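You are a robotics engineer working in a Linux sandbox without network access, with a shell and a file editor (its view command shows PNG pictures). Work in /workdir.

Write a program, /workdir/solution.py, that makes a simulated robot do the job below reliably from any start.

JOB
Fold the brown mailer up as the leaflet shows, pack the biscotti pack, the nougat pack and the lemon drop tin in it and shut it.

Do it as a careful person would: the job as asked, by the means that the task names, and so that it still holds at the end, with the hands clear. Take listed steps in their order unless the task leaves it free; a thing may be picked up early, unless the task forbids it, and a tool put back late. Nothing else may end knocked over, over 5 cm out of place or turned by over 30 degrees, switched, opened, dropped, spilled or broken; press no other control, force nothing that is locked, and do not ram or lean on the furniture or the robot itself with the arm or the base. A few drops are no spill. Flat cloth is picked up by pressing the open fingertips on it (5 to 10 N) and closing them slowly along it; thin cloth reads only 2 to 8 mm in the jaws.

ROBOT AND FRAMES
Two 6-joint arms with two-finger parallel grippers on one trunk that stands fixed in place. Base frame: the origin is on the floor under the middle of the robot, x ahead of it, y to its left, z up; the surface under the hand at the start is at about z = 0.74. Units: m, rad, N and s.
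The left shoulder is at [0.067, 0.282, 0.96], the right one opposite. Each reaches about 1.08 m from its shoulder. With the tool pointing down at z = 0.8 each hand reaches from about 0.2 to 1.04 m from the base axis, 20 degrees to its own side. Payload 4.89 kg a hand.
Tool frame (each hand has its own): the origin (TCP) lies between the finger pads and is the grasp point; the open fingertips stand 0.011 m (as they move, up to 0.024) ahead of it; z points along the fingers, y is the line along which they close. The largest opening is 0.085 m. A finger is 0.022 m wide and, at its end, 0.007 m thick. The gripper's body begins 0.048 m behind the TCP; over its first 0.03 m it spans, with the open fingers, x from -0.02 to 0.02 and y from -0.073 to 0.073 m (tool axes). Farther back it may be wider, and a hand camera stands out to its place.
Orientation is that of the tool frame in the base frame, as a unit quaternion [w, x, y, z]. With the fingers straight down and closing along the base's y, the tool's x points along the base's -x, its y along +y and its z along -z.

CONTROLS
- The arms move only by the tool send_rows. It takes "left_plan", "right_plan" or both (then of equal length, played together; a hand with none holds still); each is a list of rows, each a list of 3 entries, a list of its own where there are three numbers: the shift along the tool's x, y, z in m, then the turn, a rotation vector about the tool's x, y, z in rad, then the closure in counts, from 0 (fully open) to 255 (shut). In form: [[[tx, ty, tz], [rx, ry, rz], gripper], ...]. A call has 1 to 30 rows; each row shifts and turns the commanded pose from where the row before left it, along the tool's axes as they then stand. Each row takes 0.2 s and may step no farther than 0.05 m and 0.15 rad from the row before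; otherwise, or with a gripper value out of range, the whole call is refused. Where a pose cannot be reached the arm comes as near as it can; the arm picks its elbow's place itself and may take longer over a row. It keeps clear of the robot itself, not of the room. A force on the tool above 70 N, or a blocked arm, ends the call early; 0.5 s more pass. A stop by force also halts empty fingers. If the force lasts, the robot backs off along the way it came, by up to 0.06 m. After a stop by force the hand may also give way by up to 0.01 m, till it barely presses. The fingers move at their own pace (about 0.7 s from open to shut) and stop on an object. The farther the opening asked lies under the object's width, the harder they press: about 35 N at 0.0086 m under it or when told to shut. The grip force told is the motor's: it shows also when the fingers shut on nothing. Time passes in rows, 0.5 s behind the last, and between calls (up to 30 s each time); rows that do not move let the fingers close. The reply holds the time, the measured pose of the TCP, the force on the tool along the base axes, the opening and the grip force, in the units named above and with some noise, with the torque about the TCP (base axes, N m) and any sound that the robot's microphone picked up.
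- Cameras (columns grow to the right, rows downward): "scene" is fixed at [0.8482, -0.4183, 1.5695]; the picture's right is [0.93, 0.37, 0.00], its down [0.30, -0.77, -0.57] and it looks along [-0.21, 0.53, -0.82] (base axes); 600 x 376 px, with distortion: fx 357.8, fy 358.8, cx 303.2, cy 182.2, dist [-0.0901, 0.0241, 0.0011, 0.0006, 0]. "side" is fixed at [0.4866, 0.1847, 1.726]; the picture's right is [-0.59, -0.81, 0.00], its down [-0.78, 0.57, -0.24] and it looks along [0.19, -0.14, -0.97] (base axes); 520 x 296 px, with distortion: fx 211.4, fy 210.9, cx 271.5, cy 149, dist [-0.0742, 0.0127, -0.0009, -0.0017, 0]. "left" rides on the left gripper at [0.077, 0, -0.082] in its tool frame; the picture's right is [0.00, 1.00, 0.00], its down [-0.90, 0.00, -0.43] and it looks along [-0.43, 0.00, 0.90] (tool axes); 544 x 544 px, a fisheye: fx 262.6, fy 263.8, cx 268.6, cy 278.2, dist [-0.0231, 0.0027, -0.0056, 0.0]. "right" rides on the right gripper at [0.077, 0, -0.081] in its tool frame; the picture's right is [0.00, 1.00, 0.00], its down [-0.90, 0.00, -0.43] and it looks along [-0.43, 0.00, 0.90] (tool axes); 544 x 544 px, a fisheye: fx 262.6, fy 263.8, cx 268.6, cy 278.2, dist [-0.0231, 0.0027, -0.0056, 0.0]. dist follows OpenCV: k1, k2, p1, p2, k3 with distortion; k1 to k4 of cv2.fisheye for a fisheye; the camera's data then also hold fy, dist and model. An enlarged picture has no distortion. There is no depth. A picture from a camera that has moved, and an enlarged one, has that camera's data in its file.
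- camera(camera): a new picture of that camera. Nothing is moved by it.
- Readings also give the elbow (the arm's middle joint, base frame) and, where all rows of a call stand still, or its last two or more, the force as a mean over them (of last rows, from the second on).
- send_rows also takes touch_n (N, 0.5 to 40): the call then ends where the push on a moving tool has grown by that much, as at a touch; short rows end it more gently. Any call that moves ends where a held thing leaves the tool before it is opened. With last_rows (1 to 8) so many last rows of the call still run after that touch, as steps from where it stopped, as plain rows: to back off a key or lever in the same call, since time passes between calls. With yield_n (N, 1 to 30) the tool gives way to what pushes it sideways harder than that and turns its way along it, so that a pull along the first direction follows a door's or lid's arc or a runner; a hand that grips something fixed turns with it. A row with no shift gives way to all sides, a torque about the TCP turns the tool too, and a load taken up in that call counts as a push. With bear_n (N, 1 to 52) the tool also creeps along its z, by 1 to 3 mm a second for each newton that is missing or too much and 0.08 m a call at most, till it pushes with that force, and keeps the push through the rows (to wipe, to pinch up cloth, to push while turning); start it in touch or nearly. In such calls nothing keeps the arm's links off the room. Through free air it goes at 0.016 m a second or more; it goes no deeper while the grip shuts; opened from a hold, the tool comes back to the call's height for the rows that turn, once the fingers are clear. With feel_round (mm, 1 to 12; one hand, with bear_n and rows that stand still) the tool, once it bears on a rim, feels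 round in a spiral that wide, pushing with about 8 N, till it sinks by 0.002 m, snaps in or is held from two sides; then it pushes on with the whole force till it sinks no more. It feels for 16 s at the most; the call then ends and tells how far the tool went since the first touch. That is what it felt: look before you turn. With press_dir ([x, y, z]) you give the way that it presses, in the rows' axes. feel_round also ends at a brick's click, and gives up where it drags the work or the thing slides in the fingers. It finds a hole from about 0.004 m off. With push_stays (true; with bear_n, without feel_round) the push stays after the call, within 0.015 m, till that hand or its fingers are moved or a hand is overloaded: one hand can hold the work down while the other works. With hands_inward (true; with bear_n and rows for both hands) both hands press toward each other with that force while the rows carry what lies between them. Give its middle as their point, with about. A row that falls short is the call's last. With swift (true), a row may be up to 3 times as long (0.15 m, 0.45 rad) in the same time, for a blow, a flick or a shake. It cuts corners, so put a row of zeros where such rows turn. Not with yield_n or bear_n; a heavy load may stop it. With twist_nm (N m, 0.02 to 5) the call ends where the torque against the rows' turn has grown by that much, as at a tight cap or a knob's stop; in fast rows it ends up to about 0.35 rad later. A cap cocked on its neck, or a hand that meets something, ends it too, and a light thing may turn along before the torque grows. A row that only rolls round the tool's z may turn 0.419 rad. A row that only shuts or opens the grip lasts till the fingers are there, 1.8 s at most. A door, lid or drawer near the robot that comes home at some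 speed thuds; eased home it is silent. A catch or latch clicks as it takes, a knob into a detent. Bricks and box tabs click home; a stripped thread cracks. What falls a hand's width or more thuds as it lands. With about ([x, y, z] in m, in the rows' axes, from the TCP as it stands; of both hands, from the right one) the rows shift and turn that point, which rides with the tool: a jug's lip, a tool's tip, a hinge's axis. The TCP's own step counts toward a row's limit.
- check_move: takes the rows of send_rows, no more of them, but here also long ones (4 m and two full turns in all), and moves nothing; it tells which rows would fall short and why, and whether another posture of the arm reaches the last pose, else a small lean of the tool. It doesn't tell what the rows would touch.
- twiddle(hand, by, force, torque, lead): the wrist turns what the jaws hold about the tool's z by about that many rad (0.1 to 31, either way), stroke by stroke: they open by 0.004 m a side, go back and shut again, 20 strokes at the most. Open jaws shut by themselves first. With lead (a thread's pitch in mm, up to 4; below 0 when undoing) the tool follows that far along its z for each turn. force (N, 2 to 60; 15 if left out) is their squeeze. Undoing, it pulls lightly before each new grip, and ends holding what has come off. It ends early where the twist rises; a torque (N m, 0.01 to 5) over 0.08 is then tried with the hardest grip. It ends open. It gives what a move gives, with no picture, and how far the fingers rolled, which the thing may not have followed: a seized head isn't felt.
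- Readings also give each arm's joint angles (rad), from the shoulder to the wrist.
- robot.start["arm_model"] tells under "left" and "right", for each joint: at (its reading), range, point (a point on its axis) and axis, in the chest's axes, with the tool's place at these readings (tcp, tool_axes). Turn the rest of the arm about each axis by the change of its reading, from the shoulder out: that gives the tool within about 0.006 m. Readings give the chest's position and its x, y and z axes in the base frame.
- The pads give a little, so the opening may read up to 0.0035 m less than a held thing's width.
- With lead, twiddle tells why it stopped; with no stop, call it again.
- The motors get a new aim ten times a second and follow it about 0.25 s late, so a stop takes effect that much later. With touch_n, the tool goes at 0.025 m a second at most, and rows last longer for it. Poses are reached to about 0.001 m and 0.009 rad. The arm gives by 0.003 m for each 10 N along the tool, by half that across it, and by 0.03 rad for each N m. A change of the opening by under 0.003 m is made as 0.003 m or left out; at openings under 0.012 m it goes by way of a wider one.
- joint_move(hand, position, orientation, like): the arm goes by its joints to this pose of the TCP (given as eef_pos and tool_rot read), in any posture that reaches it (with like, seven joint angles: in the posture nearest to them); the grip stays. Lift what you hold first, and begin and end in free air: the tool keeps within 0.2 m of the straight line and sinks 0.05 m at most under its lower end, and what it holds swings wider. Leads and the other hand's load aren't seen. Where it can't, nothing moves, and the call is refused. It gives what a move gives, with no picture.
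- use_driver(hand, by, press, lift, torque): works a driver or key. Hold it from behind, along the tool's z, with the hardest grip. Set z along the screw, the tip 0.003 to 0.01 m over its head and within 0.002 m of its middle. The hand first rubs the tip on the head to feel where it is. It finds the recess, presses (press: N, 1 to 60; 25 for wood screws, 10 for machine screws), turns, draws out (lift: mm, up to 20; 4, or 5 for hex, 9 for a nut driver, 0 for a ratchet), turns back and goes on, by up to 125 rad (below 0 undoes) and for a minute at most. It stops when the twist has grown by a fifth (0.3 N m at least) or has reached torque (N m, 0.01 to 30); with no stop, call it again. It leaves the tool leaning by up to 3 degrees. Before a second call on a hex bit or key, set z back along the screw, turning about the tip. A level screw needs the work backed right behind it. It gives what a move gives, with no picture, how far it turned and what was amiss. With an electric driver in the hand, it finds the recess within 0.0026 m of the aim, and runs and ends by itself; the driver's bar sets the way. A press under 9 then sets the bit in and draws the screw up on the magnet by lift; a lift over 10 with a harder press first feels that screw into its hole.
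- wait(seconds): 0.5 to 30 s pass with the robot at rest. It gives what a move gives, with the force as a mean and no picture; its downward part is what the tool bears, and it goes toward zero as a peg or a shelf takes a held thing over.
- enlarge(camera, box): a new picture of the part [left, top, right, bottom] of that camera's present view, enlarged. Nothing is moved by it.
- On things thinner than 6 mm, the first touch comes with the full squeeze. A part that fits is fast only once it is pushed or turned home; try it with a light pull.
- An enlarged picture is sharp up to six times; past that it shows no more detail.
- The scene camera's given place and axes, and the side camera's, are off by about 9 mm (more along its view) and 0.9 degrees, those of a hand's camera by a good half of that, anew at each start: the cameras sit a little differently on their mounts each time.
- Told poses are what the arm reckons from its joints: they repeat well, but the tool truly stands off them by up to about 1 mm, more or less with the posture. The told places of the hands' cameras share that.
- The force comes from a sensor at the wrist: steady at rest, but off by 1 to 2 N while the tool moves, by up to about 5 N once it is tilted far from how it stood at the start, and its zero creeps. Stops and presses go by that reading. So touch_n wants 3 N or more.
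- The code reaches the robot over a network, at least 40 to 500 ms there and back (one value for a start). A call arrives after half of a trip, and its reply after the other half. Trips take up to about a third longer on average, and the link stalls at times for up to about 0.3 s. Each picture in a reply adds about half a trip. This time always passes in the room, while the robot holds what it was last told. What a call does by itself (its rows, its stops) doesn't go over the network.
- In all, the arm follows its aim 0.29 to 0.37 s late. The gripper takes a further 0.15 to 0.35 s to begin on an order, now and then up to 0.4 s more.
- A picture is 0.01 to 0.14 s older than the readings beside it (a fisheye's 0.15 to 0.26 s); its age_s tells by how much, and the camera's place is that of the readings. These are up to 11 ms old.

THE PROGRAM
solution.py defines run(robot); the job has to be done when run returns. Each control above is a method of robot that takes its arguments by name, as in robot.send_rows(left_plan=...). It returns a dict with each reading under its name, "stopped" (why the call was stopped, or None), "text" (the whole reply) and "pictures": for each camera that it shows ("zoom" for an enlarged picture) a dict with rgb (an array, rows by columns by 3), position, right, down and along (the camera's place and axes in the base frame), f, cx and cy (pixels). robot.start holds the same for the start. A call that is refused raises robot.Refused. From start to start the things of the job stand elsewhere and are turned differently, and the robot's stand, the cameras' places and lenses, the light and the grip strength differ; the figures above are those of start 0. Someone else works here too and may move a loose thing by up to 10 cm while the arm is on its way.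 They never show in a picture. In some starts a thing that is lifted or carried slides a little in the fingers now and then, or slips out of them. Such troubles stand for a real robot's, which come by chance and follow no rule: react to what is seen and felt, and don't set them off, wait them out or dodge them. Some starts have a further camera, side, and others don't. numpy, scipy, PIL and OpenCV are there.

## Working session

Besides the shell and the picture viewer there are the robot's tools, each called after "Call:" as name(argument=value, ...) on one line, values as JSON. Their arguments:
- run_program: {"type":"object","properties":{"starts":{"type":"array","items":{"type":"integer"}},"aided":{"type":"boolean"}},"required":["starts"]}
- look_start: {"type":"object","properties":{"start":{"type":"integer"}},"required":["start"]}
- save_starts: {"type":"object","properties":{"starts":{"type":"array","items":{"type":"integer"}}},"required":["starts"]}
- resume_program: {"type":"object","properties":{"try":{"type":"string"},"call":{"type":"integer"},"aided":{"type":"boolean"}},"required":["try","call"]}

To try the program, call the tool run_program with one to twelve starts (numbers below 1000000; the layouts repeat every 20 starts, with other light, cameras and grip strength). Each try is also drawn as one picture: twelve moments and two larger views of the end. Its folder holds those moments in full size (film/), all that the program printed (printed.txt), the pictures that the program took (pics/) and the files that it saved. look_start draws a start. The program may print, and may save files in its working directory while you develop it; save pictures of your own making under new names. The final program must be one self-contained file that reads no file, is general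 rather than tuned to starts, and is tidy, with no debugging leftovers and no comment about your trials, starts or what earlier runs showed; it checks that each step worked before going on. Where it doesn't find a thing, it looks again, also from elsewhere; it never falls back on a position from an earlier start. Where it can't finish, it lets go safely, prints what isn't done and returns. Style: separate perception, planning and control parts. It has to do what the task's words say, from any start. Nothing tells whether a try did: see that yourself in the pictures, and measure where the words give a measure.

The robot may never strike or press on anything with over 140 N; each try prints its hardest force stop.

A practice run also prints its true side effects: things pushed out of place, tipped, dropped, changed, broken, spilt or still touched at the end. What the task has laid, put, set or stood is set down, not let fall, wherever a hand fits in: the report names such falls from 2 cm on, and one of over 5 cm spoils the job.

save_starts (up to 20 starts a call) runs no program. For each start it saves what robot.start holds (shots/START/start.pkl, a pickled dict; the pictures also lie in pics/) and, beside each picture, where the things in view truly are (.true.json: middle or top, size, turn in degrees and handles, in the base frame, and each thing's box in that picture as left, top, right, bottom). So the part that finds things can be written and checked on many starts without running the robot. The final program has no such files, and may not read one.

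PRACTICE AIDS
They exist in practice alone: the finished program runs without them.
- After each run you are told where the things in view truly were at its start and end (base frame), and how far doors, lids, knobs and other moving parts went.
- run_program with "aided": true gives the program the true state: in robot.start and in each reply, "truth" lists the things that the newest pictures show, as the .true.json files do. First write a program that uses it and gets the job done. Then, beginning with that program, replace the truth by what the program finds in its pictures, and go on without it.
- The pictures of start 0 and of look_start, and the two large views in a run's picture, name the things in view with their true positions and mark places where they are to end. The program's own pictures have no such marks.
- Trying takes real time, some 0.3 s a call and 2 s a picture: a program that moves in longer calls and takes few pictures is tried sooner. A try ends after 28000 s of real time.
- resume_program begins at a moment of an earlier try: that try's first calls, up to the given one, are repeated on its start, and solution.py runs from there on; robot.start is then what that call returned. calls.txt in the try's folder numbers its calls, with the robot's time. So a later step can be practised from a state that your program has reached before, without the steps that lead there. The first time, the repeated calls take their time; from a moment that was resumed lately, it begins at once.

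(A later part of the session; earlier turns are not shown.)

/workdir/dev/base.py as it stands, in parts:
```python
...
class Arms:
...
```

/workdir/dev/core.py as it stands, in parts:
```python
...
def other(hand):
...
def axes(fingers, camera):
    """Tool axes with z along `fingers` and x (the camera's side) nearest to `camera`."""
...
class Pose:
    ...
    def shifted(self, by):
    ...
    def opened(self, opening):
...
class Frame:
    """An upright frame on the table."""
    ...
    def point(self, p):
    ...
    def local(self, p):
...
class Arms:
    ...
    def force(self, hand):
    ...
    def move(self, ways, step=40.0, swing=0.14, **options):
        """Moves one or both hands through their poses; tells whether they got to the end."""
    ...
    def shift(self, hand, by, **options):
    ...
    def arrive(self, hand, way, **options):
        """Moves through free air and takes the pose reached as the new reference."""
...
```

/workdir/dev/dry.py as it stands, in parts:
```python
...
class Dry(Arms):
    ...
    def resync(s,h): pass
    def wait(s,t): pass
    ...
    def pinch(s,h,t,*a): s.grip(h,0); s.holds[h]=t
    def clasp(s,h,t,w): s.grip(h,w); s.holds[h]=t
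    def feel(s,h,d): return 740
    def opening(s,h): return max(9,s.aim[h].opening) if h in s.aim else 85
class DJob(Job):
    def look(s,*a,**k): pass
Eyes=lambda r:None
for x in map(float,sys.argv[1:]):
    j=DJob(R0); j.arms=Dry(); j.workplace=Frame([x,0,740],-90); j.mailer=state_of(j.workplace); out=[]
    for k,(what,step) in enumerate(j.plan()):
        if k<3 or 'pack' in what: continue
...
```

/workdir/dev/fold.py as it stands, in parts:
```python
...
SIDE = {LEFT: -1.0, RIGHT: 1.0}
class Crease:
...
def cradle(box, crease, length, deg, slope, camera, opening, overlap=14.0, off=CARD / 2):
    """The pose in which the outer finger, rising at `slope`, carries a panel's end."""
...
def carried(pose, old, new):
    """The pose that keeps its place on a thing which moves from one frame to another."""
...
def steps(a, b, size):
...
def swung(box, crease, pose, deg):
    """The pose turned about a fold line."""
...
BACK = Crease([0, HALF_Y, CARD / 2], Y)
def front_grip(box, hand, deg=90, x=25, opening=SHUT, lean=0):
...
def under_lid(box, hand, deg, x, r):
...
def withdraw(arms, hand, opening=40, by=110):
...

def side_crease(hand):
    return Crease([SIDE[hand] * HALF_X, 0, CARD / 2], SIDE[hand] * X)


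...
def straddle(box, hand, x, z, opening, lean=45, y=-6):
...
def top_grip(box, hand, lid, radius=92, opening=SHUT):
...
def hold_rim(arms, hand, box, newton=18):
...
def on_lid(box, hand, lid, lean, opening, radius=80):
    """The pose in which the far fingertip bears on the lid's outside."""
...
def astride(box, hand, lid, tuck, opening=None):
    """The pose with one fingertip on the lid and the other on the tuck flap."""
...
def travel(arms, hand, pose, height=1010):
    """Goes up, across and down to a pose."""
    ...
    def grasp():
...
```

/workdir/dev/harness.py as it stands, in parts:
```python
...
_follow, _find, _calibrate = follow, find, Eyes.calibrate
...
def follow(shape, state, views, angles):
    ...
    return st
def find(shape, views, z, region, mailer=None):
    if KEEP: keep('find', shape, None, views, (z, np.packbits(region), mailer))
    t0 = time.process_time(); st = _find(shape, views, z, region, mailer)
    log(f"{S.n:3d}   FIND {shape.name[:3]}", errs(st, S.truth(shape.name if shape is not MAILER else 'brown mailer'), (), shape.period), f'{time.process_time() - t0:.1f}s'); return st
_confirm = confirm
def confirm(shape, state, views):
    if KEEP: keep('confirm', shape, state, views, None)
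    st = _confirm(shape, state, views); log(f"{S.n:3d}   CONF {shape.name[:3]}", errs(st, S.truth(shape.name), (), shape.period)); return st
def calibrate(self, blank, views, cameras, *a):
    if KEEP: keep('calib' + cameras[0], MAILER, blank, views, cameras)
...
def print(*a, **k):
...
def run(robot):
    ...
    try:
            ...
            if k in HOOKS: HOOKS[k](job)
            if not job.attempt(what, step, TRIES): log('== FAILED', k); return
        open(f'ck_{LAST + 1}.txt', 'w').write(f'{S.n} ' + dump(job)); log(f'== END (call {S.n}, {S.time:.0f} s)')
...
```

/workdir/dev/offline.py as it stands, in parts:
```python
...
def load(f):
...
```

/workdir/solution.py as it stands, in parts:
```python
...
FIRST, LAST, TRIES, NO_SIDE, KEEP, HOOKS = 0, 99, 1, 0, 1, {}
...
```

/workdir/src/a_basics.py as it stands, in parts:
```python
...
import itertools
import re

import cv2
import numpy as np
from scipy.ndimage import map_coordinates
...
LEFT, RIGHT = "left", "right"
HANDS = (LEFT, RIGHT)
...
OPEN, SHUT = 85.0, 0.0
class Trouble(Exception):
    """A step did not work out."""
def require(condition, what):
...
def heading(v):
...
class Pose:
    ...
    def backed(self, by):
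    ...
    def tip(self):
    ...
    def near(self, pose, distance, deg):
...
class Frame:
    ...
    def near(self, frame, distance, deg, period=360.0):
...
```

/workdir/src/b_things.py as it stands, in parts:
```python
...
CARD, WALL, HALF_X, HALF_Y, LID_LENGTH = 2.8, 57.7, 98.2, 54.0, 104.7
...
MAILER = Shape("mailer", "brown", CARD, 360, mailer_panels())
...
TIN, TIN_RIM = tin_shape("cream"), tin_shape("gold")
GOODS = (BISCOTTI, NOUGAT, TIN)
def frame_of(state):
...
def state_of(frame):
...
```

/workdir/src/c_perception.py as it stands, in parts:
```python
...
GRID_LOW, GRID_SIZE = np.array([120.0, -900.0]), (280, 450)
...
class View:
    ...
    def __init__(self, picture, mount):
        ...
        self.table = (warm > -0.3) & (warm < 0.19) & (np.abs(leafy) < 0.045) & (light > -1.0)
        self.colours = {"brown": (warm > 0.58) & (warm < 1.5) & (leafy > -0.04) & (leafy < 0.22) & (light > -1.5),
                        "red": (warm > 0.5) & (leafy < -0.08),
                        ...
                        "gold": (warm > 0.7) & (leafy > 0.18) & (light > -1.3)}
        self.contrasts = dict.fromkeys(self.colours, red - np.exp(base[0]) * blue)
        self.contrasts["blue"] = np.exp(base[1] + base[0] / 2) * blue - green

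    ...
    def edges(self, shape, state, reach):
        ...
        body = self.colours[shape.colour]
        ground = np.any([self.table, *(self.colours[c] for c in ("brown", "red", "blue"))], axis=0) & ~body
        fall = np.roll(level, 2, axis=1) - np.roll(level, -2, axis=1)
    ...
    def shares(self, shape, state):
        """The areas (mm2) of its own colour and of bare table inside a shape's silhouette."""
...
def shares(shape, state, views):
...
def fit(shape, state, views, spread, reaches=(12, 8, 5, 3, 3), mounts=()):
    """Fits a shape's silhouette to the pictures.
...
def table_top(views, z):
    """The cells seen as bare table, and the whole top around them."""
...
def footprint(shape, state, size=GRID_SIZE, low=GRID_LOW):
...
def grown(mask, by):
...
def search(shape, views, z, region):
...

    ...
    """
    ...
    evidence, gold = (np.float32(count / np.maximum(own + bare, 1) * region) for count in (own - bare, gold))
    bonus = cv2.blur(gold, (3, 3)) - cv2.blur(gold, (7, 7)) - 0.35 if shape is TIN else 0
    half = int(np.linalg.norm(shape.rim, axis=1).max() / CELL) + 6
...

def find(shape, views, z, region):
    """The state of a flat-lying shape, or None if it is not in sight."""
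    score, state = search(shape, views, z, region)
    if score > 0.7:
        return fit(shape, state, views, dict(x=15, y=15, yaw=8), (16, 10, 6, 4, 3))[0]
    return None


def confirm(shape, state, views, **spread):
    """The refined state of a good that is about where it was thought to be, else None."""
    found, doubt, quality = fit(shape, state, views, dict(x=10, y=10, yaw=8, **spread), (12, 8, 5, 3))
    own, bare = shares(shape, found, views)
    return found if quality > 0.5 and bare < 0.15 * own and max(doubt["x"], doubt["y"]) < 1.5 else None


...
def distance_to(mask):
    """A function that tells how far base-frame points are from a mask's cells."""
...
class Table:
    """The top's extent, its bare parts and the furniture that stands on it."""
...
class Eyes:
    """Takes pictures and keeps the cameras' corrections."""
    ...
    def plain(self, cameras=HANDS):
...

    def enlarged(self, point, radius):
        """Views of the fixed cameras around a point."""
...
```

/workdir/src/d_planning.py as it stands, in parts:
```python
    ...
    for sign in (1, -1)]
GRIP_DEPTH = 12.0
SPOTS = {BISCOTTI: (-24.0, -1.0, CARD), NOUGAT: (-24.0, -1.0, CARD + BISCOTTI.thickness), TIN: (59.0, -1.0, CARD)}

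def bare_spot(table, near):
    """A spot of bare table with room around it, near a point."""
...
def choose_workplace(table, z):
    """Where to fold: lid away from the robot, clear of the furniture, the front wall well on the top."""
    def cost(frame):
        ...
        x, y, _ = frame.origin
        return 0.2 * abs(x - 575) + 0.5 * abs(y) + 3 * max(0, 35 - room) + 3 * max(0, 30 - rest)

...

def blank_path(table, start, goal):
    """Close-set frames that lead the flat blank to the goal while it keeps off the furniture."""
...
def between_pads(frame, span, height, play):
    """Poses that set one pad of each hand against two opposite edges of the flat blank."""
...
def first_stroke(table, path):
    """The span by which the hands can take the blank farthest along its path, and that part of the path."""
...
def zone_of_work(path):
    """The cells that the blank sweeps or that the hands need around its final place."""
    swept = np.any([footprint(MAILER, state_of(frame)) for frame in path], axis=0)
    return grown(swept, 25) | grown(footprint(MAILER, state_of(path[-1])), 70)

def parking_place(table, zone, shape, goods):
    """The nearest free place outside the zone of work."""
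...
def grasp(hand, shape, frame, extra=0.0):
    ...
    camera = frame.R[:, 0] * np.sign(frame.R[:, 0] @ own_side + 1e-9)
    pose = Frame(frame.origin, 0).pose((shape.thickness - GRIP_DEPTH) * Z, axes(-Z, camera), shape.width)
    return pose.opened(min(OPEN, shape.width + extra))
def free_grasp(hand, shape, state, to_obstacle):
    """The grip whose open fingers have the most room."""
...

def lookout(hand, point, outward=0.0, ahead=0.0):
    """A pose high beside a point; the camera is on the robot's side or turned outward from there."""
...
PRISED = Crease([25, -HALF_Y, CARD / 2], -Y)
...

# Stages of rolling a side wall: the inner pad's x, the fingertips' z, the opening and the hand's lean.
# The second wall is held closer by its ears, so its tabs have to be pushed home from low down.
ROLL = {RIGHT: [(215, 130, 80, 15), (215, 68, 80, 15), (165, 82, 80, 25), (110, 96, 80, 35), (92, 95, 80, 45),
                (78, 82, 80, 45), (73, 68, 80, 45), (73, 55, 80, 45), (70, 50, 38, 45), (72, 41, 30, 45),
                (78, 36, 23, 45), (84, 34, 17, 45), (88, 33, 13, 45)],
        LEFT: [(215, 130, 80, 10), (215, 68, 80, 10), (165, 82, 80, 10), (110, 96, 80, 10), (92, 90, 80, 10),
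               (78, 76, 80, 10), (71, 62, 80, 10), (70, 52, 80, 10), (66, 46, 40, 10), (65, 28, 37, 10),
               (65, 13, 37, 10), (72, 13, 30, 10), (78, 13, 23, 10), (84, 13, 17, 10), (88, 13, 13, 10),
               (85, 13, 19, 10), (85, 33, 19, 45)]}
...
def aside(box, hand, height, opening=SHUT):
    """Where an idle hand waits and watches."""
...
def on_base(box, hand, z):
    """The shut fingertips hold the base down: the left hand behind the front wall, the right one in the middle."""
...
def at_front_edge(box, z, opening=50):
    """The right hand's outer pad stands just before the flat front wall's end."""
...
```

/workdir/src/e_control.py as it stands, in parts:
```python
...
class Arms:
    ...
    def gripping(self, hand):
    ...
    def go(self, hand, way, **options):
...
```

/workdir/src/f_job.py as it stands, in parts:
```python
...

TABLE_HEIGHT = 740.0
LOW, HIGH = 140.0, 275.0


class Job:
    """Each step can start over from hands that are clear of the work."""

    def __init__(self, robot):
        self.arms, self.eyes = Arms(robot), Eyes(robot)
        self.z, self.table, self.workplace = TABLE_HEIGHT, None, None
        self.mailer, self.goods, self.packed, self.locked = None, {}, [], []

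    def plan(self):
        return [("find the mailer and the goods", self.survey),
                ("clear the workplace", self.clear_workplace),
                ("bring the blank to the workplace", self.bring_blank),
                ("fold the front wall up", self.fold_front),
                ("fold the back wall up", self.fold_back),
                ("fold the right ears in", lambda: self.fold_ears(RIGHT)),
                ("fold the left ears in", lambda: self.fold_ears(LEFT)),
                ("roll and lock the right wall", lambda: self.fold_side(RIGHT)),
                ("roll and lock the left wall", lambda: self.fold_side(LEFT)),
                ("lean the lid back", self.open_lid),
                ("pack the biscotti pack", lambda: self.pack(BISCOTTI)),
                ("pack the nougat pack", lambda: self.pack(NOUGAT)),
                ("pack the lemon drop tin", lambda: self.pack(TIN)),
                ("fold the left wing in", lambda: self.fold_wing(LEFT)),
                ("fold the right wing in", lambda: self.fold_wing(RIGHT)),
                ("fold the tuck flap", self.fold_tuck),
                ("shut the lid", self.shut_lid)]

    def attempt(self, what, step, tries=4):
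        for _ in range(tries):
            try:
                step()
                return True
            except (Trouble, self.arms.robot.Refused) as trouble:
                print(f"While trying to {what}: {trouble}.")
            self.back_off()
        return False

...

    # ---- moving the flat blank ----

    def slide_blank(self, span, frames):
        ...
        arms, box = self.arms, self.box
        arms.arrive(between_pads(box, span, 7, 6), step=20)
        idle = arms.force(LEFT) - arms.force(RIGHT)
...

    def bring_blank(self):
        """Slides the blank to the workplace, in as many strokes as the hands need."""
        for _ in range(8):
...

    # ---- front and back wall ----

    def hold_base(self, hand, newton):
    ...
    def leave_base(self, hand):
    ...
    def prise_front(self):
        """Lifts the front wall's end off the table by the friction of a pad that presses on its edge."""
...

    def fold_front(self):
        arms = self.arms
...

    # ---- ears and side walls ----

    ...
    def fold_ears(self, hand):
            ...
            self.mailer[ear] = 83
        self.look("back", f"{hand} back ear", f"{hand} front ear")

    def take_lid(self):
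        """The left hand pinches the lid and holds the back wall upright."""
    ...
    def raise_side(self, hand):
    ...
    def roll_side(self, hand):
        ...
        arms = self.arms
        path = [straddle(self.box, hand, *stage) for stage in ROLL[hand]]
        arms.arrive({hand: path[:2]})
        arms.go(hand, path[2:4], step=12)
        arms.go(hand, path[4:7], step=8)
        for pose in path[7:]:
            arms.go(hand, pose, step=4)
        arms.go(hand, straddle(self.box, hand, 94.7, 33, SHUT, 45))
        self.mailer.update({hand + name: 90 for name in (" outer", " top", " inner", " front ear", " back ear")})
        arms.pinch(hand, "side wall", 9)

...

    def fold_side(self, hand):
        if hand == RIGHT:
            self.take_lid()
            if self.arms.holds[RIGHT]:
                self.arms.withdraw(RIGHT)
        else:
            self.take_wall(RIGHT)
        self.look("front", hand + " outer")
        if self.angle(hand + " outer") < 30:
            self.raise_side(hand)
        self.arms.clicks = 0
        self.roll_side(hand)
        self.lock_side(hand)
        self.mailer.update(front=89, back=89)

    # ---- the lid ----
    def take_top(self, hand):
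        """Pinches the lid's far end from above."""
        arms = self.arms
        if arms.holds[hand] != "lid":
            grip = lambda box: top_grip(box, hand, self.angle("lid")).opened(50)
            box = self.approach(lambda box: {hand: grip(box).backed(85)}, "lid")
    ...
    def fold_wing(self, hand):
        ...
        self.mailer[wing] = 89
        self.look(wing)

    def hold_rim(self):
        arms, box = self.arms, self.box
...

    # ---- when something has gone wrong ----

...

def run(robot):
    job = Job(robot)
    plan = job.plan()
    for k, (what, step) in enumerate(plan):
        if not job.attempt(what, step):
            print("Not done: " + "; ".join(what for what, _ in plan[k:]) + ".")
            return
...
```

View /workdir/tmp/a.png

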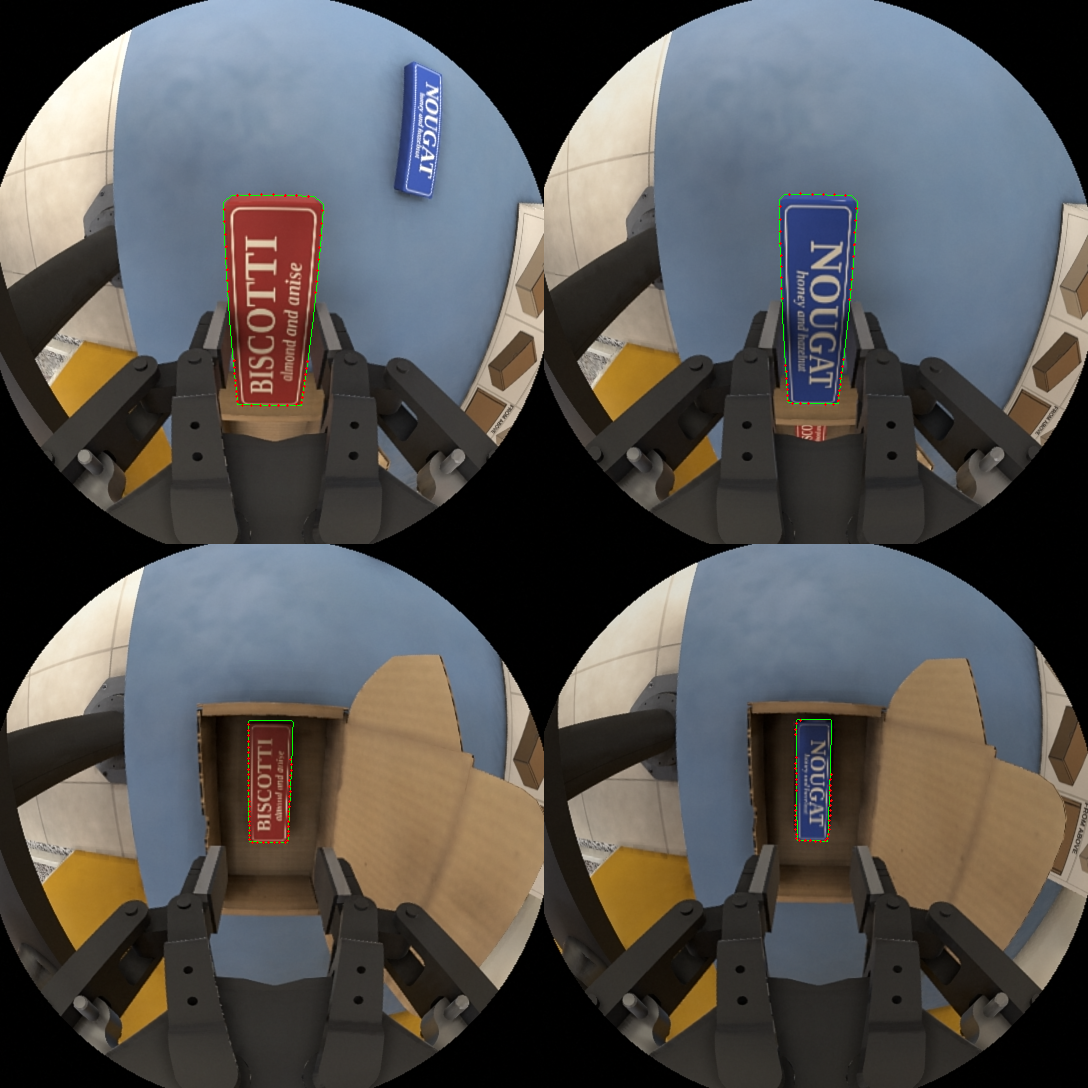

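```bash
cd /workdir && python3 - <<'E'
def edit(p,*pairs):
    s=open(p).read()
    for a,b in pairs:
        assert s.count(a)==1,(p,s.count(a),a[:60]); s=s.replace(a,b)
    open(p,'w').write(s)
def between(p,a,b,new):
    s=open(p).read(); i=s.index(a); j=s.index(b,i) if b else len(s); open(p,'w').write(s[:i]+new+s[j:])
open('dev/ed.py','w').write('''def edit(p,*pairs):
    s=open(p).read()
    for a,b in pairs:
        assert s.count(a)==1,(p,s.count(a),a[:60]); s=s.replace(a,b)
    open(p,'w').write(s)
def between(p,a,b,new):
    s=open(p).read(); i=s.index(a); j=s.index(b,i) if b else len(s); open(p,'w').write(s[:i]+new+s[j:])
A,B,C,D,E,F=['/workdir/src/'+n+'.py' for n in 'a_basics b_things c_perception d_planning e_control f_job'.split()]; H='/workdir/dev/harness.py'
''')
exec(open('dev/ed.py').read())
edit(C,('''        self.colours = {"brown": (warm > 0.58) & (warm < 1.5) & (leafy > -0.04) & (leafy < 0.22) & (light > -1.5),''',
'''        card = (warm > 0.58) & (warm < 1.5) & (leafy > -0.04) & (leafy < 0.22)
        self.colours = {"brown": card & (light > -1.5),'''),
('''        self.contrasts = dict''','''        self.backdrop = self.table | self.colours["red"] | self.colours["blue"]
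        self.inside = card & (light > -2.8)
        self.contrasts = dict'''),
('''        ground = np.any([self.table, *(self.colours[c] for c in ("brown", "red", "blue"))], axis=0) & ~body''',
'''        ground = (self.backdrop if shape is MAILER else self.backdrop | self.inside) & ~body'''),
('''    if score > 0.7:
        return fit(shape, state, views, dict(x=15, y=15, yaw=8), (16, 10, 6, 4, 3))[0]
    return None
''','''    if score < 0.7:
        return None
    if shape is TIN:
        return confirm(shape, state, views)
    return fit(shape, state, views, dict(x=15, y=15, yaw=8), (16, 10, 6, 4, 3))[0]
'''),
('- 0.35 if shape is TIN','- 0.45 if shape is TIN'),
('''    found, doubt, quality = fit(shape, state, views, dict(x=10, y=10, yaw=8, **spread), (12, 8, 5, 3))
    own, bare = shares(shape, found, views)
    return found if quality > 0.5 and bare < 0.15 * own and max(doubt["x"], doubt["y"]) < 1.5 else None
''','''    for model in (TIN, TIN_RIM) if shape is TIN else (shape,):
        found, doubt, quality = fit(model, state, views, dict(x=10, y=10, yaw=8, **spread), (12, 8, 5, 3))
        own, bare = shares(shape, found, views)
        if quality > 0.55 and bare < 0.25 * own and max(doubt["x"], doubt["y"]) < 1.2:
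            return found
    return None
'''))
between(C,'    def calibrate(','    def enlarged(','''    def calibrate(self, blank, views, cameras):
        """Corrects the cameras' mounts by the flat blank's outline; returns the blank's state."""
        mounts = [self.mounts[camera] for camera in cameras]
        before = np.array(mounts)
        blank, _, quality = fit(MAILER, blank, views, dict(x=10, y=10, yaw=10), (25, 18, 12, 8, 5, 3, 3), mounts)
        if quality < 0.7:
            for mount, values in zip(mounts, before):
                mount[:] = values
            raise Trouble("the pictures of the blank do not agree")
        return blank

''')
edit(D,('GRIP_DEPTH = 12.0\n','FARTHEST = 570.0\n'),('0.2 * abs(x - 575)','0.2 * abs(x - 555)'),
('''def blank_path(''','''def folding_place(workplace):
    """With its walls up, the mailer has to be near enough for the hands to reach behind it."""
    return Frame(np.minimum(workplace.origin, [FARTHEST, np.inf, np.inf]), workplace.yaw)


def blank_path('''),
('''    return grown(swept, 25) | grown(footprint(MAILER, state_of(path[-1])), 70)''',
'''    final = np.any([footprint(MAILER, state_of(frame)) for frame in (path[-1], folding_place(path[-1]))], axis=0)
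    return grown(swept, 25) | grown(final, 70)'''),
('.pose((shape.thickness - GRIP_DEPTH) * Z,','.pose(5 * Z,'),
('''def lookout(''','''def extent(shape, state, box):
    """How far a good reaches from the tray's middle, along its length and across."""
    return np.abs(box.local(frame_of(state).point(shape.rim))[:, :2]).max(axis=0)


def lookout('''))
between(D,'# Stages of rolling','def side_crease','''# Stages of rolling a side wall: the inner pad's x, the fingertips' z, the opening and the hand's lean.
STAND_UP = [(215, 130, 80, 10), (215, 68, 80, 10), (165, 82, 80, 10), (110, 96, 80, 10), (92, 90, 80, 10), (78, 76, 80, 10)]
STAND_UP_AGAIN = [(92, 130, 80, 10), (92, 90, 80, 10), (88, 68, 80, 10), (80, 60, 80, 10)]
ROLL_IN = [(71, 62, 80, 10), (70, 52, 80, 10), (66, 46, 40, 10), (65, 28, 37, 10), (65, 13, 37, 10), (72, 13, 30, 10),
           (78, 13, 23, 10), (84, 13, 17, 10), (88, 13, 13, 10), (85, 13, 19, 10), (85, 33, 19, 45), (94.7, 33, SHUT, 45)]


''')

between(F,'TABLE_HEIGHT = ','    # ---- moving the flat blank','''TABLE_HEIGHT = 740.0
LOW, HIGH = 140.0, 275.0


class Job:
    """Each step can start over from hands that are clear of the work."""

    def __init__(self, robot):
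        self.arms, self.eyes = Arms(robot), Eyes(robot)
        self.faults = (Trouble, robot.Refused, ValueError, cv2.error)
        self.z, self.table, self.workplace = TABLE_HEIGHT, None, None
        self.mailer, self.goods, self.packed = None, {}, []

    def plan(self):
        """The steps in their order, each with the folds that it works on."""
        walls, lid = ("front", "back"), ("lid", "left wing", "right wing")
        side = {hand: (*walls, hand + " outer", hand + " top", hand + " inner") for hand in HANDS}
        return [("find the mailer and the goods", self.survey, ()),
                ("bring the blank to the workplace", self.calibrate_fixed, ()),
                ("fold the front wall up", self.fold_front, ("front",)),
                ("fold the back wall up", self.fold_back, walls),
                *[(f"fold the {hand} ears in", partial(self.fold_ears, hand), walls) for hand in (RIGHT, LEFT)],
                *[(f"roll and lock the {hand} wall", partial(self.fold_side, hand), side[hand]) for hand in (RIGHT, LEFT)],
                ("lean the lid back", self.open_lid, ("lid",)),
                *[(f"pack the {shape.name}", partial(self.pack, shape), ("lid",)) for shape in GOODS],
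                *[(f"fold the {hand} wing in", partial(self.fold_wing, hand), lid) for hand in HANDS],
                ("fold the tuck flap", self.fold_tuck, (*lid, "tuck")),
                ("shut the lid", self.shut_lid, (*lid, "tuck"))]

    def attempt(self, what, step, folds, tries=5):
        for _ in range(tries):
            try:
                if self.workplace:
                    self.set_up()
                step()
                return True
            except self.faults as fault:
                print(f"While trying to {what}: {fault}.")
            with suppress(*self.faults):
                self.let_go()
                if self.workplace:
                    self.look(*folds)
        return False

    def let_go(self):
        """Puts down or releases what the hands hold and takes them clear of the work."""
        arms = self.arms
        goods = {hand: shape for hand in HANDS for shape in GOODS if arms.holds[hand] == shape.name}
        arms.holds = {hand: arms.holds[hand] if hand in goods else None for hand in HANDS}
        for hand in sorted(HANDS, key=arms.gripping):
            arms.resync(hand)
            if hand in goods:
                self.put_aside(hand, goods[hand])
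            elif arms.aim[hand].tip()[2] < self.z + HIGH - 20:
                with suppress(Trouble):
                    if arms.gripping(hand):
                        arms.grip(hand, 50 if arms.opening(hand) < 2 * CARD else OPEN)
                    arms.go(hand, arms.aim[hand].backed(70), step=15)
                    arms.resync(hand)
        if self.workplace:
            self.stand_aside()

    def stand_aside(self):
        self.arms.travel({hand: aside(self.box, hand, 200, OPEN) for hand in HANDS}, self.ceiling())

    def set_up(self):
        """Clears the workplace and brings the mailer there, again whenever someone has moved things."""
        for _ in range(16):
            flat, zone = self.angle("front") < 45, self.zone()
            in_the_way = [shape for shape in GOODS if np.any(zone & footprint(shape, self.goods[shape]))]
            if in_the_way and self.angle("left outer") < 80:
                self.let_go()
                self.put_aside(self.pick(in_the_way[0]), in_the_way[0])
            elif self.box.near(self.place(), *((15, 4) if flat else (30, 8))):
                return
            elif flat:
                self.slide_blank()
            else:
                self.carry_mailer()
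        raise Trouble("the mailer does not get to the workplace")

    # ---- looking ----

    @property
    def box(self):
        return frame_of(self.mailer)

    def angle(self, name):
        return self.mailer.get(name, 0.0)

    def place(self):
        return self.workplace if self.angle("front") < 45 else folding_place(self.workplace)

    def zone(self):
        return zone_of_work(blank_path(self.table, self.box, self.place()))

    def ceiling(self):
        """The height at which the fingertips pass over everything."""
        return self.z + (HIGH if self.angle("back") > 5 else LOW)

    def in_tray(self, state):
        return self.angle("left outer") > 80 and np.all(np.abs(self.box.local(frame_of(state).origin)[:2]) < (HALF_X, HALF_Y))

    def look(self, *angles):
        """Updates the mailer's place, the named fold angles and the place of any good that has been moved."""
        views = self.eyes.plain() + self.eyes.enlarged(self.box.point([0, 40, 50]), 250)
        self.mailer = follow(MAILER, self.mailer, views, angles)
        for shape, state in self.goods.items():
            own, bare = shares(shape, state, views)
            if shape not in self.packed and shape.name not in self.arms.holds.values() and bare > own + 300:
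                self.goods[shape] = self.seek(shape, views) or state

    def look_around(self, point):
        views = []
        for outward in (90, -60):
            self.arms.travel({hand: lookout(hand, point, outward) for hand in HANDS}, self.z + HIGH)
            views += self.eyes.plain()
        return views

    def look_inside(self, hand):
        above = self.box.pose([SIDE[hand] * -50, -5, 150], axes(-Z, SIDE[hand] * X), 60)
        self.arms.travel({hand: above, other(hand): aside(self.box, other(hand), HIGH)}, self.ceiling())
        self.look()
        return self.eyes.plain([hand])

    def approach(self, goals, *angles):
        """Takes the hands to poses that depend on the mailer's place, which a look from there has to confirm."""
        box = self.box
        self.arms.travel(goals(box), self.ceiling())
        self.look(*angles)
        require(self.box.near(box, 10, 4), "the mailer has been moved")
        return self.box

    def survey(self):
        def blank_in(views):
            return find(MAILER, views, self.z, grown(table_top(views, self.z)[1], 60))

        views = self.eyes.plain()
        blank = blank_in(views)
        for ahead in (450, 650):
            if blank is None:
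                views += self.look_around([ahead, 0, self.z])
                blank = blank_in(views)
        require(blank, "the mailer is not in sight")
        middle = frame_of(blank).point(45 * Y)
        spot = bare_spot(Table(views, self.z, blank), middle - 200 * Y)
        self.arms.travel({RIGHT: Frame(spot, 0).pose(25 * Z, axes(-Z, -X))}, self.z + HIGH)
        self.z = self.arms.feel(RIGHT, 55)
        views = self.look_around(middle * [1, 0.5, 0] + self.z * Z)
        blank = blank_in(views)
        require(blank, "the mailer is not in sight")
        self.mailer = self.eyes.calibrate(blank, views, HANDS)
        self.calibrate_fixed()
        self.table = Table(views, self.z, self.mailer)
        for shape in GOODS:
            self.locate(shape, views)
        self.table = Table(views, self.z, self.mailer, self.goods)
        self.workplace = choose_workplace(self.table, self.z)

    def calibrate_fixed(self):
        views = self.eyes.plain() + self.eyes.enlarged(self.box.point(45 * Y), 260)
        self.mailer = self.eyes.calibrate(self.mailer, views, self.eyes.fixed)

    def seek(self, shape, views):
        """A good's state on the table or in the tray, if the views show it."""
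        state = find(shape, views, self.z, self.table.top & ~self.table.fixed)
        if state and self.in_tray(state):
            return confirm(shape, {**state, "z": self.z + SPOTS[shape][2]}, views, z=10)
        return state

    def locate(self, shape, views):
        """Finds a good where it was, else anywhere in view, else from other places."""
        state = shape in self.goods and confirm(shape, self.goods[shape], views) or self.seek(shape, views)
        if not state and self.angle("left outer") > 80:
            state = self.seek(shape, self.look_inside(RIGHT))
        for side in (0, 150, -100):
            state = state or self.seek(shape, self.look_around([520, side, self.z]))
        require(state, f"the {shape.name} is not in sight")
        self.goods[shape] = state
        return frame_of(state)

    # ---- handling the goods ----

    def pick(self, shape):
        """Grips a good from above and lifts it a little; returns the hand."""
        arms = self.arms
        for _ in range(6):
            state = self.goods[shape]
            place, inside = frame_of(state), self.in_tray(state)
            hand = LEFT if place.origin[1] > self.box.origin[1] else RIGHT
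            if inside:
                grip = grasp(hand, shape, Frame(place.origin, self.box.yaw) if shape is TIN else place, 12)
            else:
                others = [footprint(s, self.goods[s]) for s in GOODS if s is not shape]
                grip = free_grasp(hand, shape, state, distance_to(np.any(others + [self.table.fixed], axis=0)))
            arms.travel({hand: grip.shifted(75 * Z), other(hand): aside(self.box, other(hand), HIGH)}, self.ceiling())
            if not self.locate(shape, self.eyes.plain([hand])).near(place, 3, 4, shape.period):
                continue
            arms.travel({hand: grip.shifted(30 * Z)}, self.ceiling())
            free = arms.shift(hand, -30 * Z, touch_n=4)
            still = free and (state if inside else confirm(shape, self.goods[shape], self.eyes.plain([hand])))
            if still and frame_of(still).near(place, 6, 6, shape.period):
                arms.clasp(hand, shape.name, shape.width)
                arms.shift(hand, 16 * Z, step=8)
                return hand
            arms.shift(hand, 70 * Z)
        raise Trouble(f"the {shape.name} cannot be gripped")

    def placing(self, hand, shape, place):
        """The pose that puts a held good at a place, allowing for where it is seen to sit in the fingers."""
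        now, goal = self.arms.aim[hand], grasp(hand, shape, place)
        sole = now.p + (place.origin - goal.p)
        seen = confirm(shape, state_of(Frame(sole, heading(now.R[:, 0]))), self.eyes.plain([hand]), z=4)
        slid = (frame_of(seen).origin - sole) @ now.R[:, 0] if seen else 0
        return goal.shifted(-slid * (abs(slid) > 3) * goal.R[:, 0]).opened(now.opening)

    def set_down(self, hand, shape, place):
        """Lowers a held good until it rests and lets go of it."""
        arms, pose = self.arms, self.placing(hand, shape, place)
        arms.arrive({hand: [pose.shifted((arms.aim[hand].p - pose.p) * Z), pose.shifted(14 * Z)]}, step=14)
        arms.shift(hand, -15 * Z, touch_n=3)
        arms.grip(hand, shape.width + 6)
        self.goods[shape] = state_of(place)
        arms.shift(hand, 75 * Z, step=20)

    def put_aside(self, hand, shape):
        arms, place = self.arms, parking_place(self.table, self.zone(), shape, self.goods)
        above = grasp(hand, shape, place).opened(arms.aim[hand].opening).shifted(32 * Z)
        arms.travel({hand: above}, self.z + 37 if self.angle("front") < 45 else self.ceiling())
        self.set_down(hand, shape, place)
        self.locate(shape, self.eyes.plain([hand]))

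    def pack(self, shape):
        """Lays a good at its spot, where it leaves the wings and the tuck flap room along the walls."""
        def spot():
            return Frame(self.box.point(SPOTS[shape]), self.box.yaw)

        arms, hand = self.arms, self.pick(shape)
        s, over = SIDE[hand], (78 - SPOTS[shape][2]) * Z
        if not self.in_tray(self.goods[shape]):
            beside = grasp(hand, shape, spot()).shifted(over + (s * 235 - SPOTS[shape][0]) * self.box.R[:, 0])
            in_the_clear = s * self.box.local(arms.aim[hand].p)[0] > 200
            arms.travel({hand: beside.opened(arms.aim[hand].opening)}, self.z + 37 if in_the_clear else self.ceiling())
            self.look()
            arms.arrive({hand: self.placing(hand, shape, spot()).shifted(over)}, step=25)
            self.look()
        self.set_down(hand, shape, spot())
        views = self.look_inside(hand)
        self.goods[shape] = confirm(shape, state_of(spot()), views) or self.seek(shape, views) or state_of(spot())
        require(np.all(extent(shape, self.goods[shape], self.box) < (86, 44)), f"the {shape.name} does not lie right")
        self.packed.append(shape)

''')
between(F,'    # ---- moving the flat blank','        arms.arrive(between_pads(box, span, 7, 6)','''    # ---- moving the mailer ----

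    def slide_blank(self):
        """Takes the flat blank lightly between two pads that rest on the table and leads it toward the workplace."""
        arms, box = self.arms, self.box
        span, frames = first_stroke(self.table, blank_path(self.table, box, self.workplace))
        require(len(frames) > 1, "the hands find no hold on the blank")
        arms.travel(between_pads(box, span, 70, 6), self.ceiling())
        self.look()
        if not self.box.near(box, 4, 1.5):
            return
        box = self.box
''')
between(F,'''
    def bring_blank(''','    # ---- front and back wall','''        self.stand_aside()
        self.look()

    def carry_mailer(self):
        """Draws the mailer to the workplace by its front wall."""
        self.let_go()
        self.take_front(RIGHT, 25, 0)
        self.arms.go(RIGHT, carried(self.arms.aim[RIGHT], self.box, self.place()), step=10)
        self.mailer.update(state_of(self.place()))
        self.let_go()
        self.look("front")

''')
between(F,'    def fold_front(','    # ---- ears and side walls','''    def raise_front(self):
        """While the left hand holds the base down, the right one gets under the front wall and pinches it."""
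        arms = self.arms
        box = self.approach(lambda box: {LEFT: on_base(box, LEFT, 60), RIGHT: at_front_edge(box, 60)}, "front")
        self.hold_base(LEFT, 38)
        self.look("front")
        require(self.box.near(box, 6, 3), "the mailer has been moved")
        for _ in range(3):
            if self.angle("front") < 11:
                self.prise_front()
        require(self.angle("front") >= 11, "the front wall does not come up")
        box = self.box
        ramp = [cradle(box, PRISED, WALL, deg, 58, X, 36, 14) for deg in (19, 30, 40, 50, 58)]
        arms.arrive({RIGHT: [ramp[0].shifted(box.R @ [0, -25, up]) for up in (50, 0)]})
        arms.go(RIGHT, ramp, step=6)
        arms.go(RIGHT, front_grip(box, RIGHT, 58).opened(36), step=3)
        arms.pinch(RIGHT, "front wall")
        self.mailer["front"] = 58
        self.leave_base(LEFT)

    def fold_front(self):
        """The crease springs back by about half, so it is bent well past square and held there."""
        if self.angle("front") < 45:
            self.raise_front()
        self.take_front(RIGHT, 25, 0)
        arms, box = self.arms, self.box
        arms.go(RIGHT, [front_grip(box, RIGHT, deg, radius=38) for deg in steps(self.angle("front"), 142, 7)])
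        arms.wait(10)
        arms.go(RIGHT, [front_grip(box, RIGHT, deg, radius=38) for deg in steps(142, 90, 7)])
        self.mailer["front"] = 90
        self.look()

    def take_front(self, hand, x=50, lean=18):
        """Pinches the front wall and holds it upright."""
        arms = self.arms
        if arms.holds[hand] != "front wall":
            grip = lambda box, deg: front_grip(box, hand, deg, x, lean)
            box = self.approach(lambda box: {hand: grip(box, self.angle("front")).opened(40).backed(60)}, "front", "back")
            arms.go(hand, grip(box, self.angle("front")).opened(40), step=15)
            arms.pinch(hand, "front wall")
            arms.go(hand, [grip(box, deg) for deg in steps(self.angle("front"), 90, 4)])
            self.mailer["front"] = 90

    def raise_back(self):
        """The right hand hoists the blank so that a left finger gets under the lid and raises it with the back wall."""
        arms = self.arms
        self.take_front(RIGHT, 25, 0)
        box, down = self.box, arms.aim[RIGHT]
        half, up = (down.shifted(box.R @ by) for by in ([0, 5, 55], [0, 19, 110]))
        beside = under_lid(box, 7.5).shifted(box.R @ (-40 * X))
        arms.move({RIGHT: [half, up], LEFT: beside.shifted(70 * Z)}, step=20)
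        arms.arrive({LEFT: beside})
        arms.go(LEFT, under_lid(box, 7.5), step=10)
        arms.go(RIGHT, [half, down], step=15)
        arms.withdraw(RIGHT, 30, 60)
        arms.arrive({RIGHT: on_base(box, RIGHT, 110)})
        self.hold_base(RIGHT, 30)
        self.mailer.update(front=82, back=8)
        self.look("back")
        require(self.box.near(box, 12, 5) and self.angle("back") > 3, "the lid does not rest on the finger")
        box = self.box
        arms.go(LEFT, [under_lid(box, deg) for deg in steps(7.5, 90, 5)])
        self.mailer["back"] = 45
        arms.shift(LEFT, box.R @ (41 * Y), step=15)
        arms.pinch(LEFT, "lid")
        self.leave_base(RIGHT)

    def fold_back(self):
        if self.angle("back") < 35:
            self.raise_back()
        else:
            self.take_lid()
        arms = self.arms
        upright = arms.aim[LEFT].shifted(1.5 * Z)
        arms.go(LEFT, [swung(self.box, BACK, upright, deg) for deg in [0, *steps(0, 53, 6), *steps(53, -15, 6)]])
        arms.withdraw(LEFT, 50, 70)
        self.mailer["back"] = 64
        self.look("front", "back", "lid")
        require(self.angle("back") > 52, "the back wall does not stay up")

''')
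edit(F,('''        path = [straddle(self.box, hand, *stage) for stage in ROLL[hand]]
        arms.arrive({hand: path[:2]})
        arms.go(hand, path[2:4], step=12)
        arms.go(hand, path[4:7], step=8)
        for pose in path[7:]:
            arms.go(hand, pose, step=4)
        arms.go(hand, straddle(self.box, hand, 94.7, 33, SHUT, 45))
        self.mailer.update({hand + name: 90 for name in (" outer", " top", " inner", " front ear", " back ear")})
''','''        stages = STAND_UP if self.angle(hand + " top") + self.angle(hand + " inner") < 50 else STAND_UP_AGAIN
        path = [straddle(self.box, hand, *stage) for stage in stages]
        arms.arrive({hand: path[:2]})
        arms.go(hand, path[2:], step=10)
        self.mailer.update({hand + name: 54 for name in (" outer", " top", " inner")})
        for stage in ROLL_IN:
            arms.go(hand, straddle(self.box, hand, *stage), step=4)
'''),
('''    def fold_side(self, hand):
''','''    def fold_side(self, hand):
        if self.angle(hand + " outer") < 80:
            self.hold_for_side(hand)
            if self.angle(hand + " outer") < 30:
                self.raise_side(hand)
            self.arms.clicks = 0
            self.roll_side(hand)
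            self.lock_side(hand)
        self.mailer.update({hand + name: 90 for name in (" outer", " top", " inner", " front ear", " back ear")}, front=89, back=89)

    def hold_for_side(self, hand):
        """The other hand holds the tray so that the back wall stands upright."""
'''),
('''        if self.angle(hand + " outer") < 30:
            self.raise_side(hand)
        self.arms.clicks = 0
        self.roll_side(hand)
        self.lock_side(hand)
        self.mailer.update(front=89, back=89)
''',''))
between(F,'    # ---- when something has gone wrong','def run(','\n')
edit(F,('''    for k, (what, step) in enumerate(plan):
        if not job.attempt(what, step):
            print("Not done: " + "; ".join(what for what, _ in plan[k:]) + ".")''','''    for k, step in enumerate(plan):
        if not job.attempt(*step):
            print("Not done: " + "; ".join(what for what, _, _ in plan[k:]) + ".")'''))
edit(A,('import re\n','import re\nfrom contextlib import suppress\nfrom functools import partial\n'))
edit(H,('def find(shape, views, z, region, mailer=None):','def find(shape, views, z, region):'),('np.packbits(region), mailer))','np.packbits(region)))'),('_find(shape, views, z, region, mailer)','_find(shape, views, z, region)'),
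('def confirm(shape, state, views):','def confirm(shape, state, views, **k):'),('_confirm(shape, state, views)','_confirm(shape, state, views, **k)'),("state, views, None)","state, views, k)"),
('for k, (what, step) in','for k, (what, step, folds) in'),('job.attempt(what, step, TRIES)','job.attempt(what, step, folds, TRIES)'))
E
grep -n "def fold_tuck" -A48 src/f_job.py | head -70
```

```text
555:    def fold_tuck(self):
556-        """Swings the flap past square while the lid leans back, which keeps the forearm off the table."""
557-        arms = self.arms
558-        self.take_top(LEFT)
559-        self.hold_rim()
560-        box, lid = self.box, self.angle("lid")
561-        arms.grip(LEFT, 20)
562-        arms.go(LEFT, top_grip(box, LEFT, lid, 0).opened(20), step=15)
563-        arms.pinch(LEFT, "tuck flap")
564-        arms.go(LEFT, [top_grip(box, LEFT, np.interp(deg, [0, 112], [lid, -36]), deg) for deg in steps(0, 112, 7)])
565-        arms.wait(6)
566-        arms.go(LEFT, [top_grip(box, LEFT, np.interp(deg, [68, 112], [lid, -36]), deg) for deg in steps(112, 68, 7)])
567-        arms.withdraw(LEFT, 40, 60)
568-        self.mailer["tuck"] = 64
569-        self.look("lid", "tuck")
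570-
571-    def shut_lid(self):
572-        """One finger drives the lid while the other steers the tuck flap in behind the front wall."""
573-        arms, box, lid, tuck = self.arms, self.box, self.angle("lid"), self.angle("tuck")
574-        behind = on_lid(box, lid - 10, -22, OPEN)
575-        arms.travel({LEFT: behind.backed(60)}, self.z + 220)
576-        arms.go(LEFT, behind, step=15)
577-        arms.go(LEFT, [on_lid(box, deg, np.interp(deg, [-20, 42], [-22, -18]), OPEN) for deg in steps(lid - 10, 42, 5)])
578-        require(np.linalg.norm(arms.force(LEFT)) < 15, "a wing catches on a wall")
579-        arms.go(LEFT, [astride(box, 42, tuck - 6, w) for w in steps(OPEN, astride(box, 42, tuck - 6).opening, 4)])
580-        arms.go(LEFT, [astride(box, 42, deg) for deg in steps(tuck - 6, 114, 9)])
581-        arms.go(LEFT, [astride(box, deg, 114) for deg in steps(42, 67, 3)])
582-        narrow = arms.aim[LEFT].opening
583-        arms.go(LEFT, [on_lid(box, 67 + k / 2, 42 - 5 * k, narrow) for k in range(1, 9)])
584-        arms.go(LEFT, [on_lid(box, 72, 0, w) for w in steps(narrow, 46, 4)])
585-        for deg in (78, 84, 88, 90, 92, 94):
586-            if np.linalg.norm(arms.force(LEFT)) < 25:
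587-                arms.go(LEFT, on_lid(box, deg, 0, 46), step=3)
588-        arms.wait(8)
589-        arms.shift(LEFT, 120 * Z, step=10)
590-        arms.ease(RIGHT)
591-        arms.travel({hand: aside(box, hand, 200) for hand in HANDS}, self.z + LOW)
592-        self.mailer.update(lid=90, tuck=90)
593-        self.look("lid")
594-        require(self.angle("lid") > 86, "the lid does not stay shut")
595-
596-
597-def run(robot):
598-    job = Job(robot)
599-    plan = job.plan()
600-    for k, step in enumerate(plan):
601-        if not job.attempt(*step):
602-            print("Not done: " + "; ".join(what for what, _, _ in plan[k:]) + ".")
603-            return
```

```bash
cd /workdir && python3 - <<'E'
exec(open('dev/ed.py').read())
edit(F,('''        """Pinches the lid's far end from above."""
        arms = self.arms
        if arms.holds[hand] != "lid":
            grip = lambda box: top_grip(box, hand, self.angle("lid")).opened(50)''','''        """Pinches the lid's far end from above, or the tuck flap once that is folded."""
        arms, tuck = self.arms, self.angle("tuck")
        if arms.holds[hand] != "lid":
            grip = lambda box: top_grip(box, hand, self.angle("lid"), tuck if tuck > 15 else None).opened(50)'''),
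('''        box, lid = self.box, self.angle("lid")
        arms.grip(LEFT, 20)
        arms.go(LEFT, top_grip(box, LEFT, lid, 0).opened(20), step=15)
        arms.pinch(LEFT, "tuck flap")
        arms.go(LEFT, [top_grip(box, LEFT, np.interp(deg, [0, 112], [lid, -36]), deg) for deg in steps(0, 112, 7)])''',
'''        box, lid, tuck = self.box, self.angle("lid"), self.angle("tuck")
        arms.grip(LEFT, 20)
        arms.go(LEFT, top_grip(box, LEFT, lid, tuck).opened(20), step=15)
        arms.pinch(LEFT, "tuck flap")
        arms.go(LEFT, [top_grip(box, LEFT, np.interp(deg, [tuck, 112], [lid, -36]), deg) for deg in steps(tuck, 112, 7)])'''),
('''        self.look("lid", "tuck")
''','''        self.look("lid", "tuck")
        require(self.angle("tuck") > 50, "the tuck flap does not stay folded")
'''),
('''        arms, box, lid, tuck = self.arms, self.box, self.angle("lid"), self.angle("tuck")
        behind = on_lid(box, lid - 10, -22, OPEN)
''','''        if self.arms.force(RIGHT)[2] < 8:
            self.hold_rim()
        arms, box, lid, tuck = self.arms, self.box, self.angle("lid"), self.angle("tuck")
        behind, halfway = on_lid(box, lid - 10, -22, OPEN), max(42, lid)
'''),
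('steps(lid - 10, 42, 5)','steps(lid - 10, halfway, 5)'),
('''[astride(box, 42, tuck - 6, w) for w in steps(OPEN, astride(box, 42, tuck - 6).opening, 4)]''','''[astride(box, halfway, tuck - 6, w) for w in steps(OPEN, astride(box, halfway, tuck - 6).opening, 4)]'''),
('astride(box, 42, deg)','astride(box, halfway, deg)'),('steps(42, 67, 3)','steps(halfway, 67, 3)'),
('''        self.look(wing)
''','''        self.look(wing)
        require(self.angle(wing) > 70, "the wing does not stay folded")
'''),
('''        self.look("back", f"{hand} back ear", f"{hand} front ear")
''','''        ears = f"{hand} back ear", f"{hand} front ear"
        self.look("back", *ears)
        require(min(map(self.angle, ears)) > 55, "an ear does not stay folded")
'''),
('''            self.look()
            arms.arrive({hand: self.placing(hand, shape, spot()).shifted(over)}, step=25)
            self.look()
''','''            self.look()
        arms.travel({hand: self.placing(hand, shape, spot()).shifted(over)}, self.z + 83)
        self.look()
'''))
edit('dev/dry.py',('for k,(what,step) in','for k,(what,step,_) in'),('k<3','k<2'),("    def look(s,*a,**k): pass","    def look(s,*a,**k):\n        if 50<s.angle('back')<70: s.mailer['back']=58"),
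("    def opening(","    def force(s,h): return 10*Z\n    def opening("))
E
cat > tmp/t.py <<'E'
exec(open('dev/offline.py').read())
o=[]
for f in sorted(glob.glob('runs/05[23]*/look_*calib*.pkl')):
    d=load(f); vs=d['views']; n=len(d['extra']); ms=[vs[k].mount for k in range(n)]
    for k,v in enumerate(vs): v.mount=ms[k%n]
    o.append(round(fit(MAILER,d['state'],vs,dict(x=10,y=10,yaw=10),(25,18,12,8,5,3,3),ms)[2],2))
print(*o)
for f in sorted(glob.glob('runs/05[23]*/look_*[dm]_[lnb]??.pkl')):
    d=load(f); t=d['truth']; sh=d['shape']
    if d['kind']=='find': z,reg=d['extra'][:2]; st=find(sh,d['views'],z,np.unpackbits(reg).reshape(GRID_SIZE)>0)
    else: st=confirm(sh,d['state'],d['views'])
    e=st and np.hypot(st['x']-t['x'],st['y']-t['y'])
    if not st or e>2.5: print(f[5:],e)
E
python3 tmp/t.py; python3 dev/dry.py 570; python3 dev/build.py tries=3
```

```text
0.97 0.94 0.95 0.97 0.96 0.94 0.96 0.96 0.97 0.98 0.95 0.97 0.97
052_start5/look_0385_find_nou.pkl None
052_start5/look_0426_find_lem.pkl 3.4326304152693954
052_start5/look_0436_find_lem.pkl 3.491498400318264
053_start12/look_0016_confirm_lem.pkl None
053_start12/look_0019_confirm_lem.pkl None
053_start12/look_0021_confirm_lem.pkl None
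053_start12/look_0021_find_lem.pkl None
053_start12/look_0026_confirm_lem.pkl None
570.0 3:fold_back/l j3 0.44; 4:push_flap/r j3 0.41; 5:push_flap/l j3 0.41; 7:lock_side/r j3 0.40
1743 lines
```

```bash
cd /workdir && python3 - <<'E'
exec(open('dev/ed.py').read())
edit(F,('''            free = arms.shift(hand, -30 * Z, touch_n=4)
            still = free and (state if inside else confirm(shape, self.goods[shape], self.eyes.plain([hand])))
            if still and frame_of(still).near(place, 6, 6, shape.period):
''','''            free = arms.shift(hand, -30 * Z, touch_n=4)
            own, bare = shares(shape, self.goods[shape], self.eyes.plain([hand]))
            if free and bare < 0.2 * own:
'''))
E
cat > tmp/t.py <<'E'
exec(open('dev/offline.py').read())
o=[]
for f in sorted(glob.glob('runs/05[23]*/look_*confirm_*.pkl')):
    d=load(f); a,b=shares(d['shape'],d['state'],d['views']); o.append(f"{f[-7]}{b/max(a,1):.2f}")
print(*o)
E
python3 tmp/t.py; python3 dev/build.py tries=3
```

```text
b0.01 b0.00 b0.01 n0.02 n0.02 n0.01 l0.01 l0.02 l0.01 l0.04 l2407.57 l2311.76 l15.72 l0.03 l0.04 l0.02 b0.00 b0.02 b0.00 n0.10 n0.04 n0.10 b0.00 b0.01 b0.01 l0.02 l0.01 l0.05
1743 lines
```

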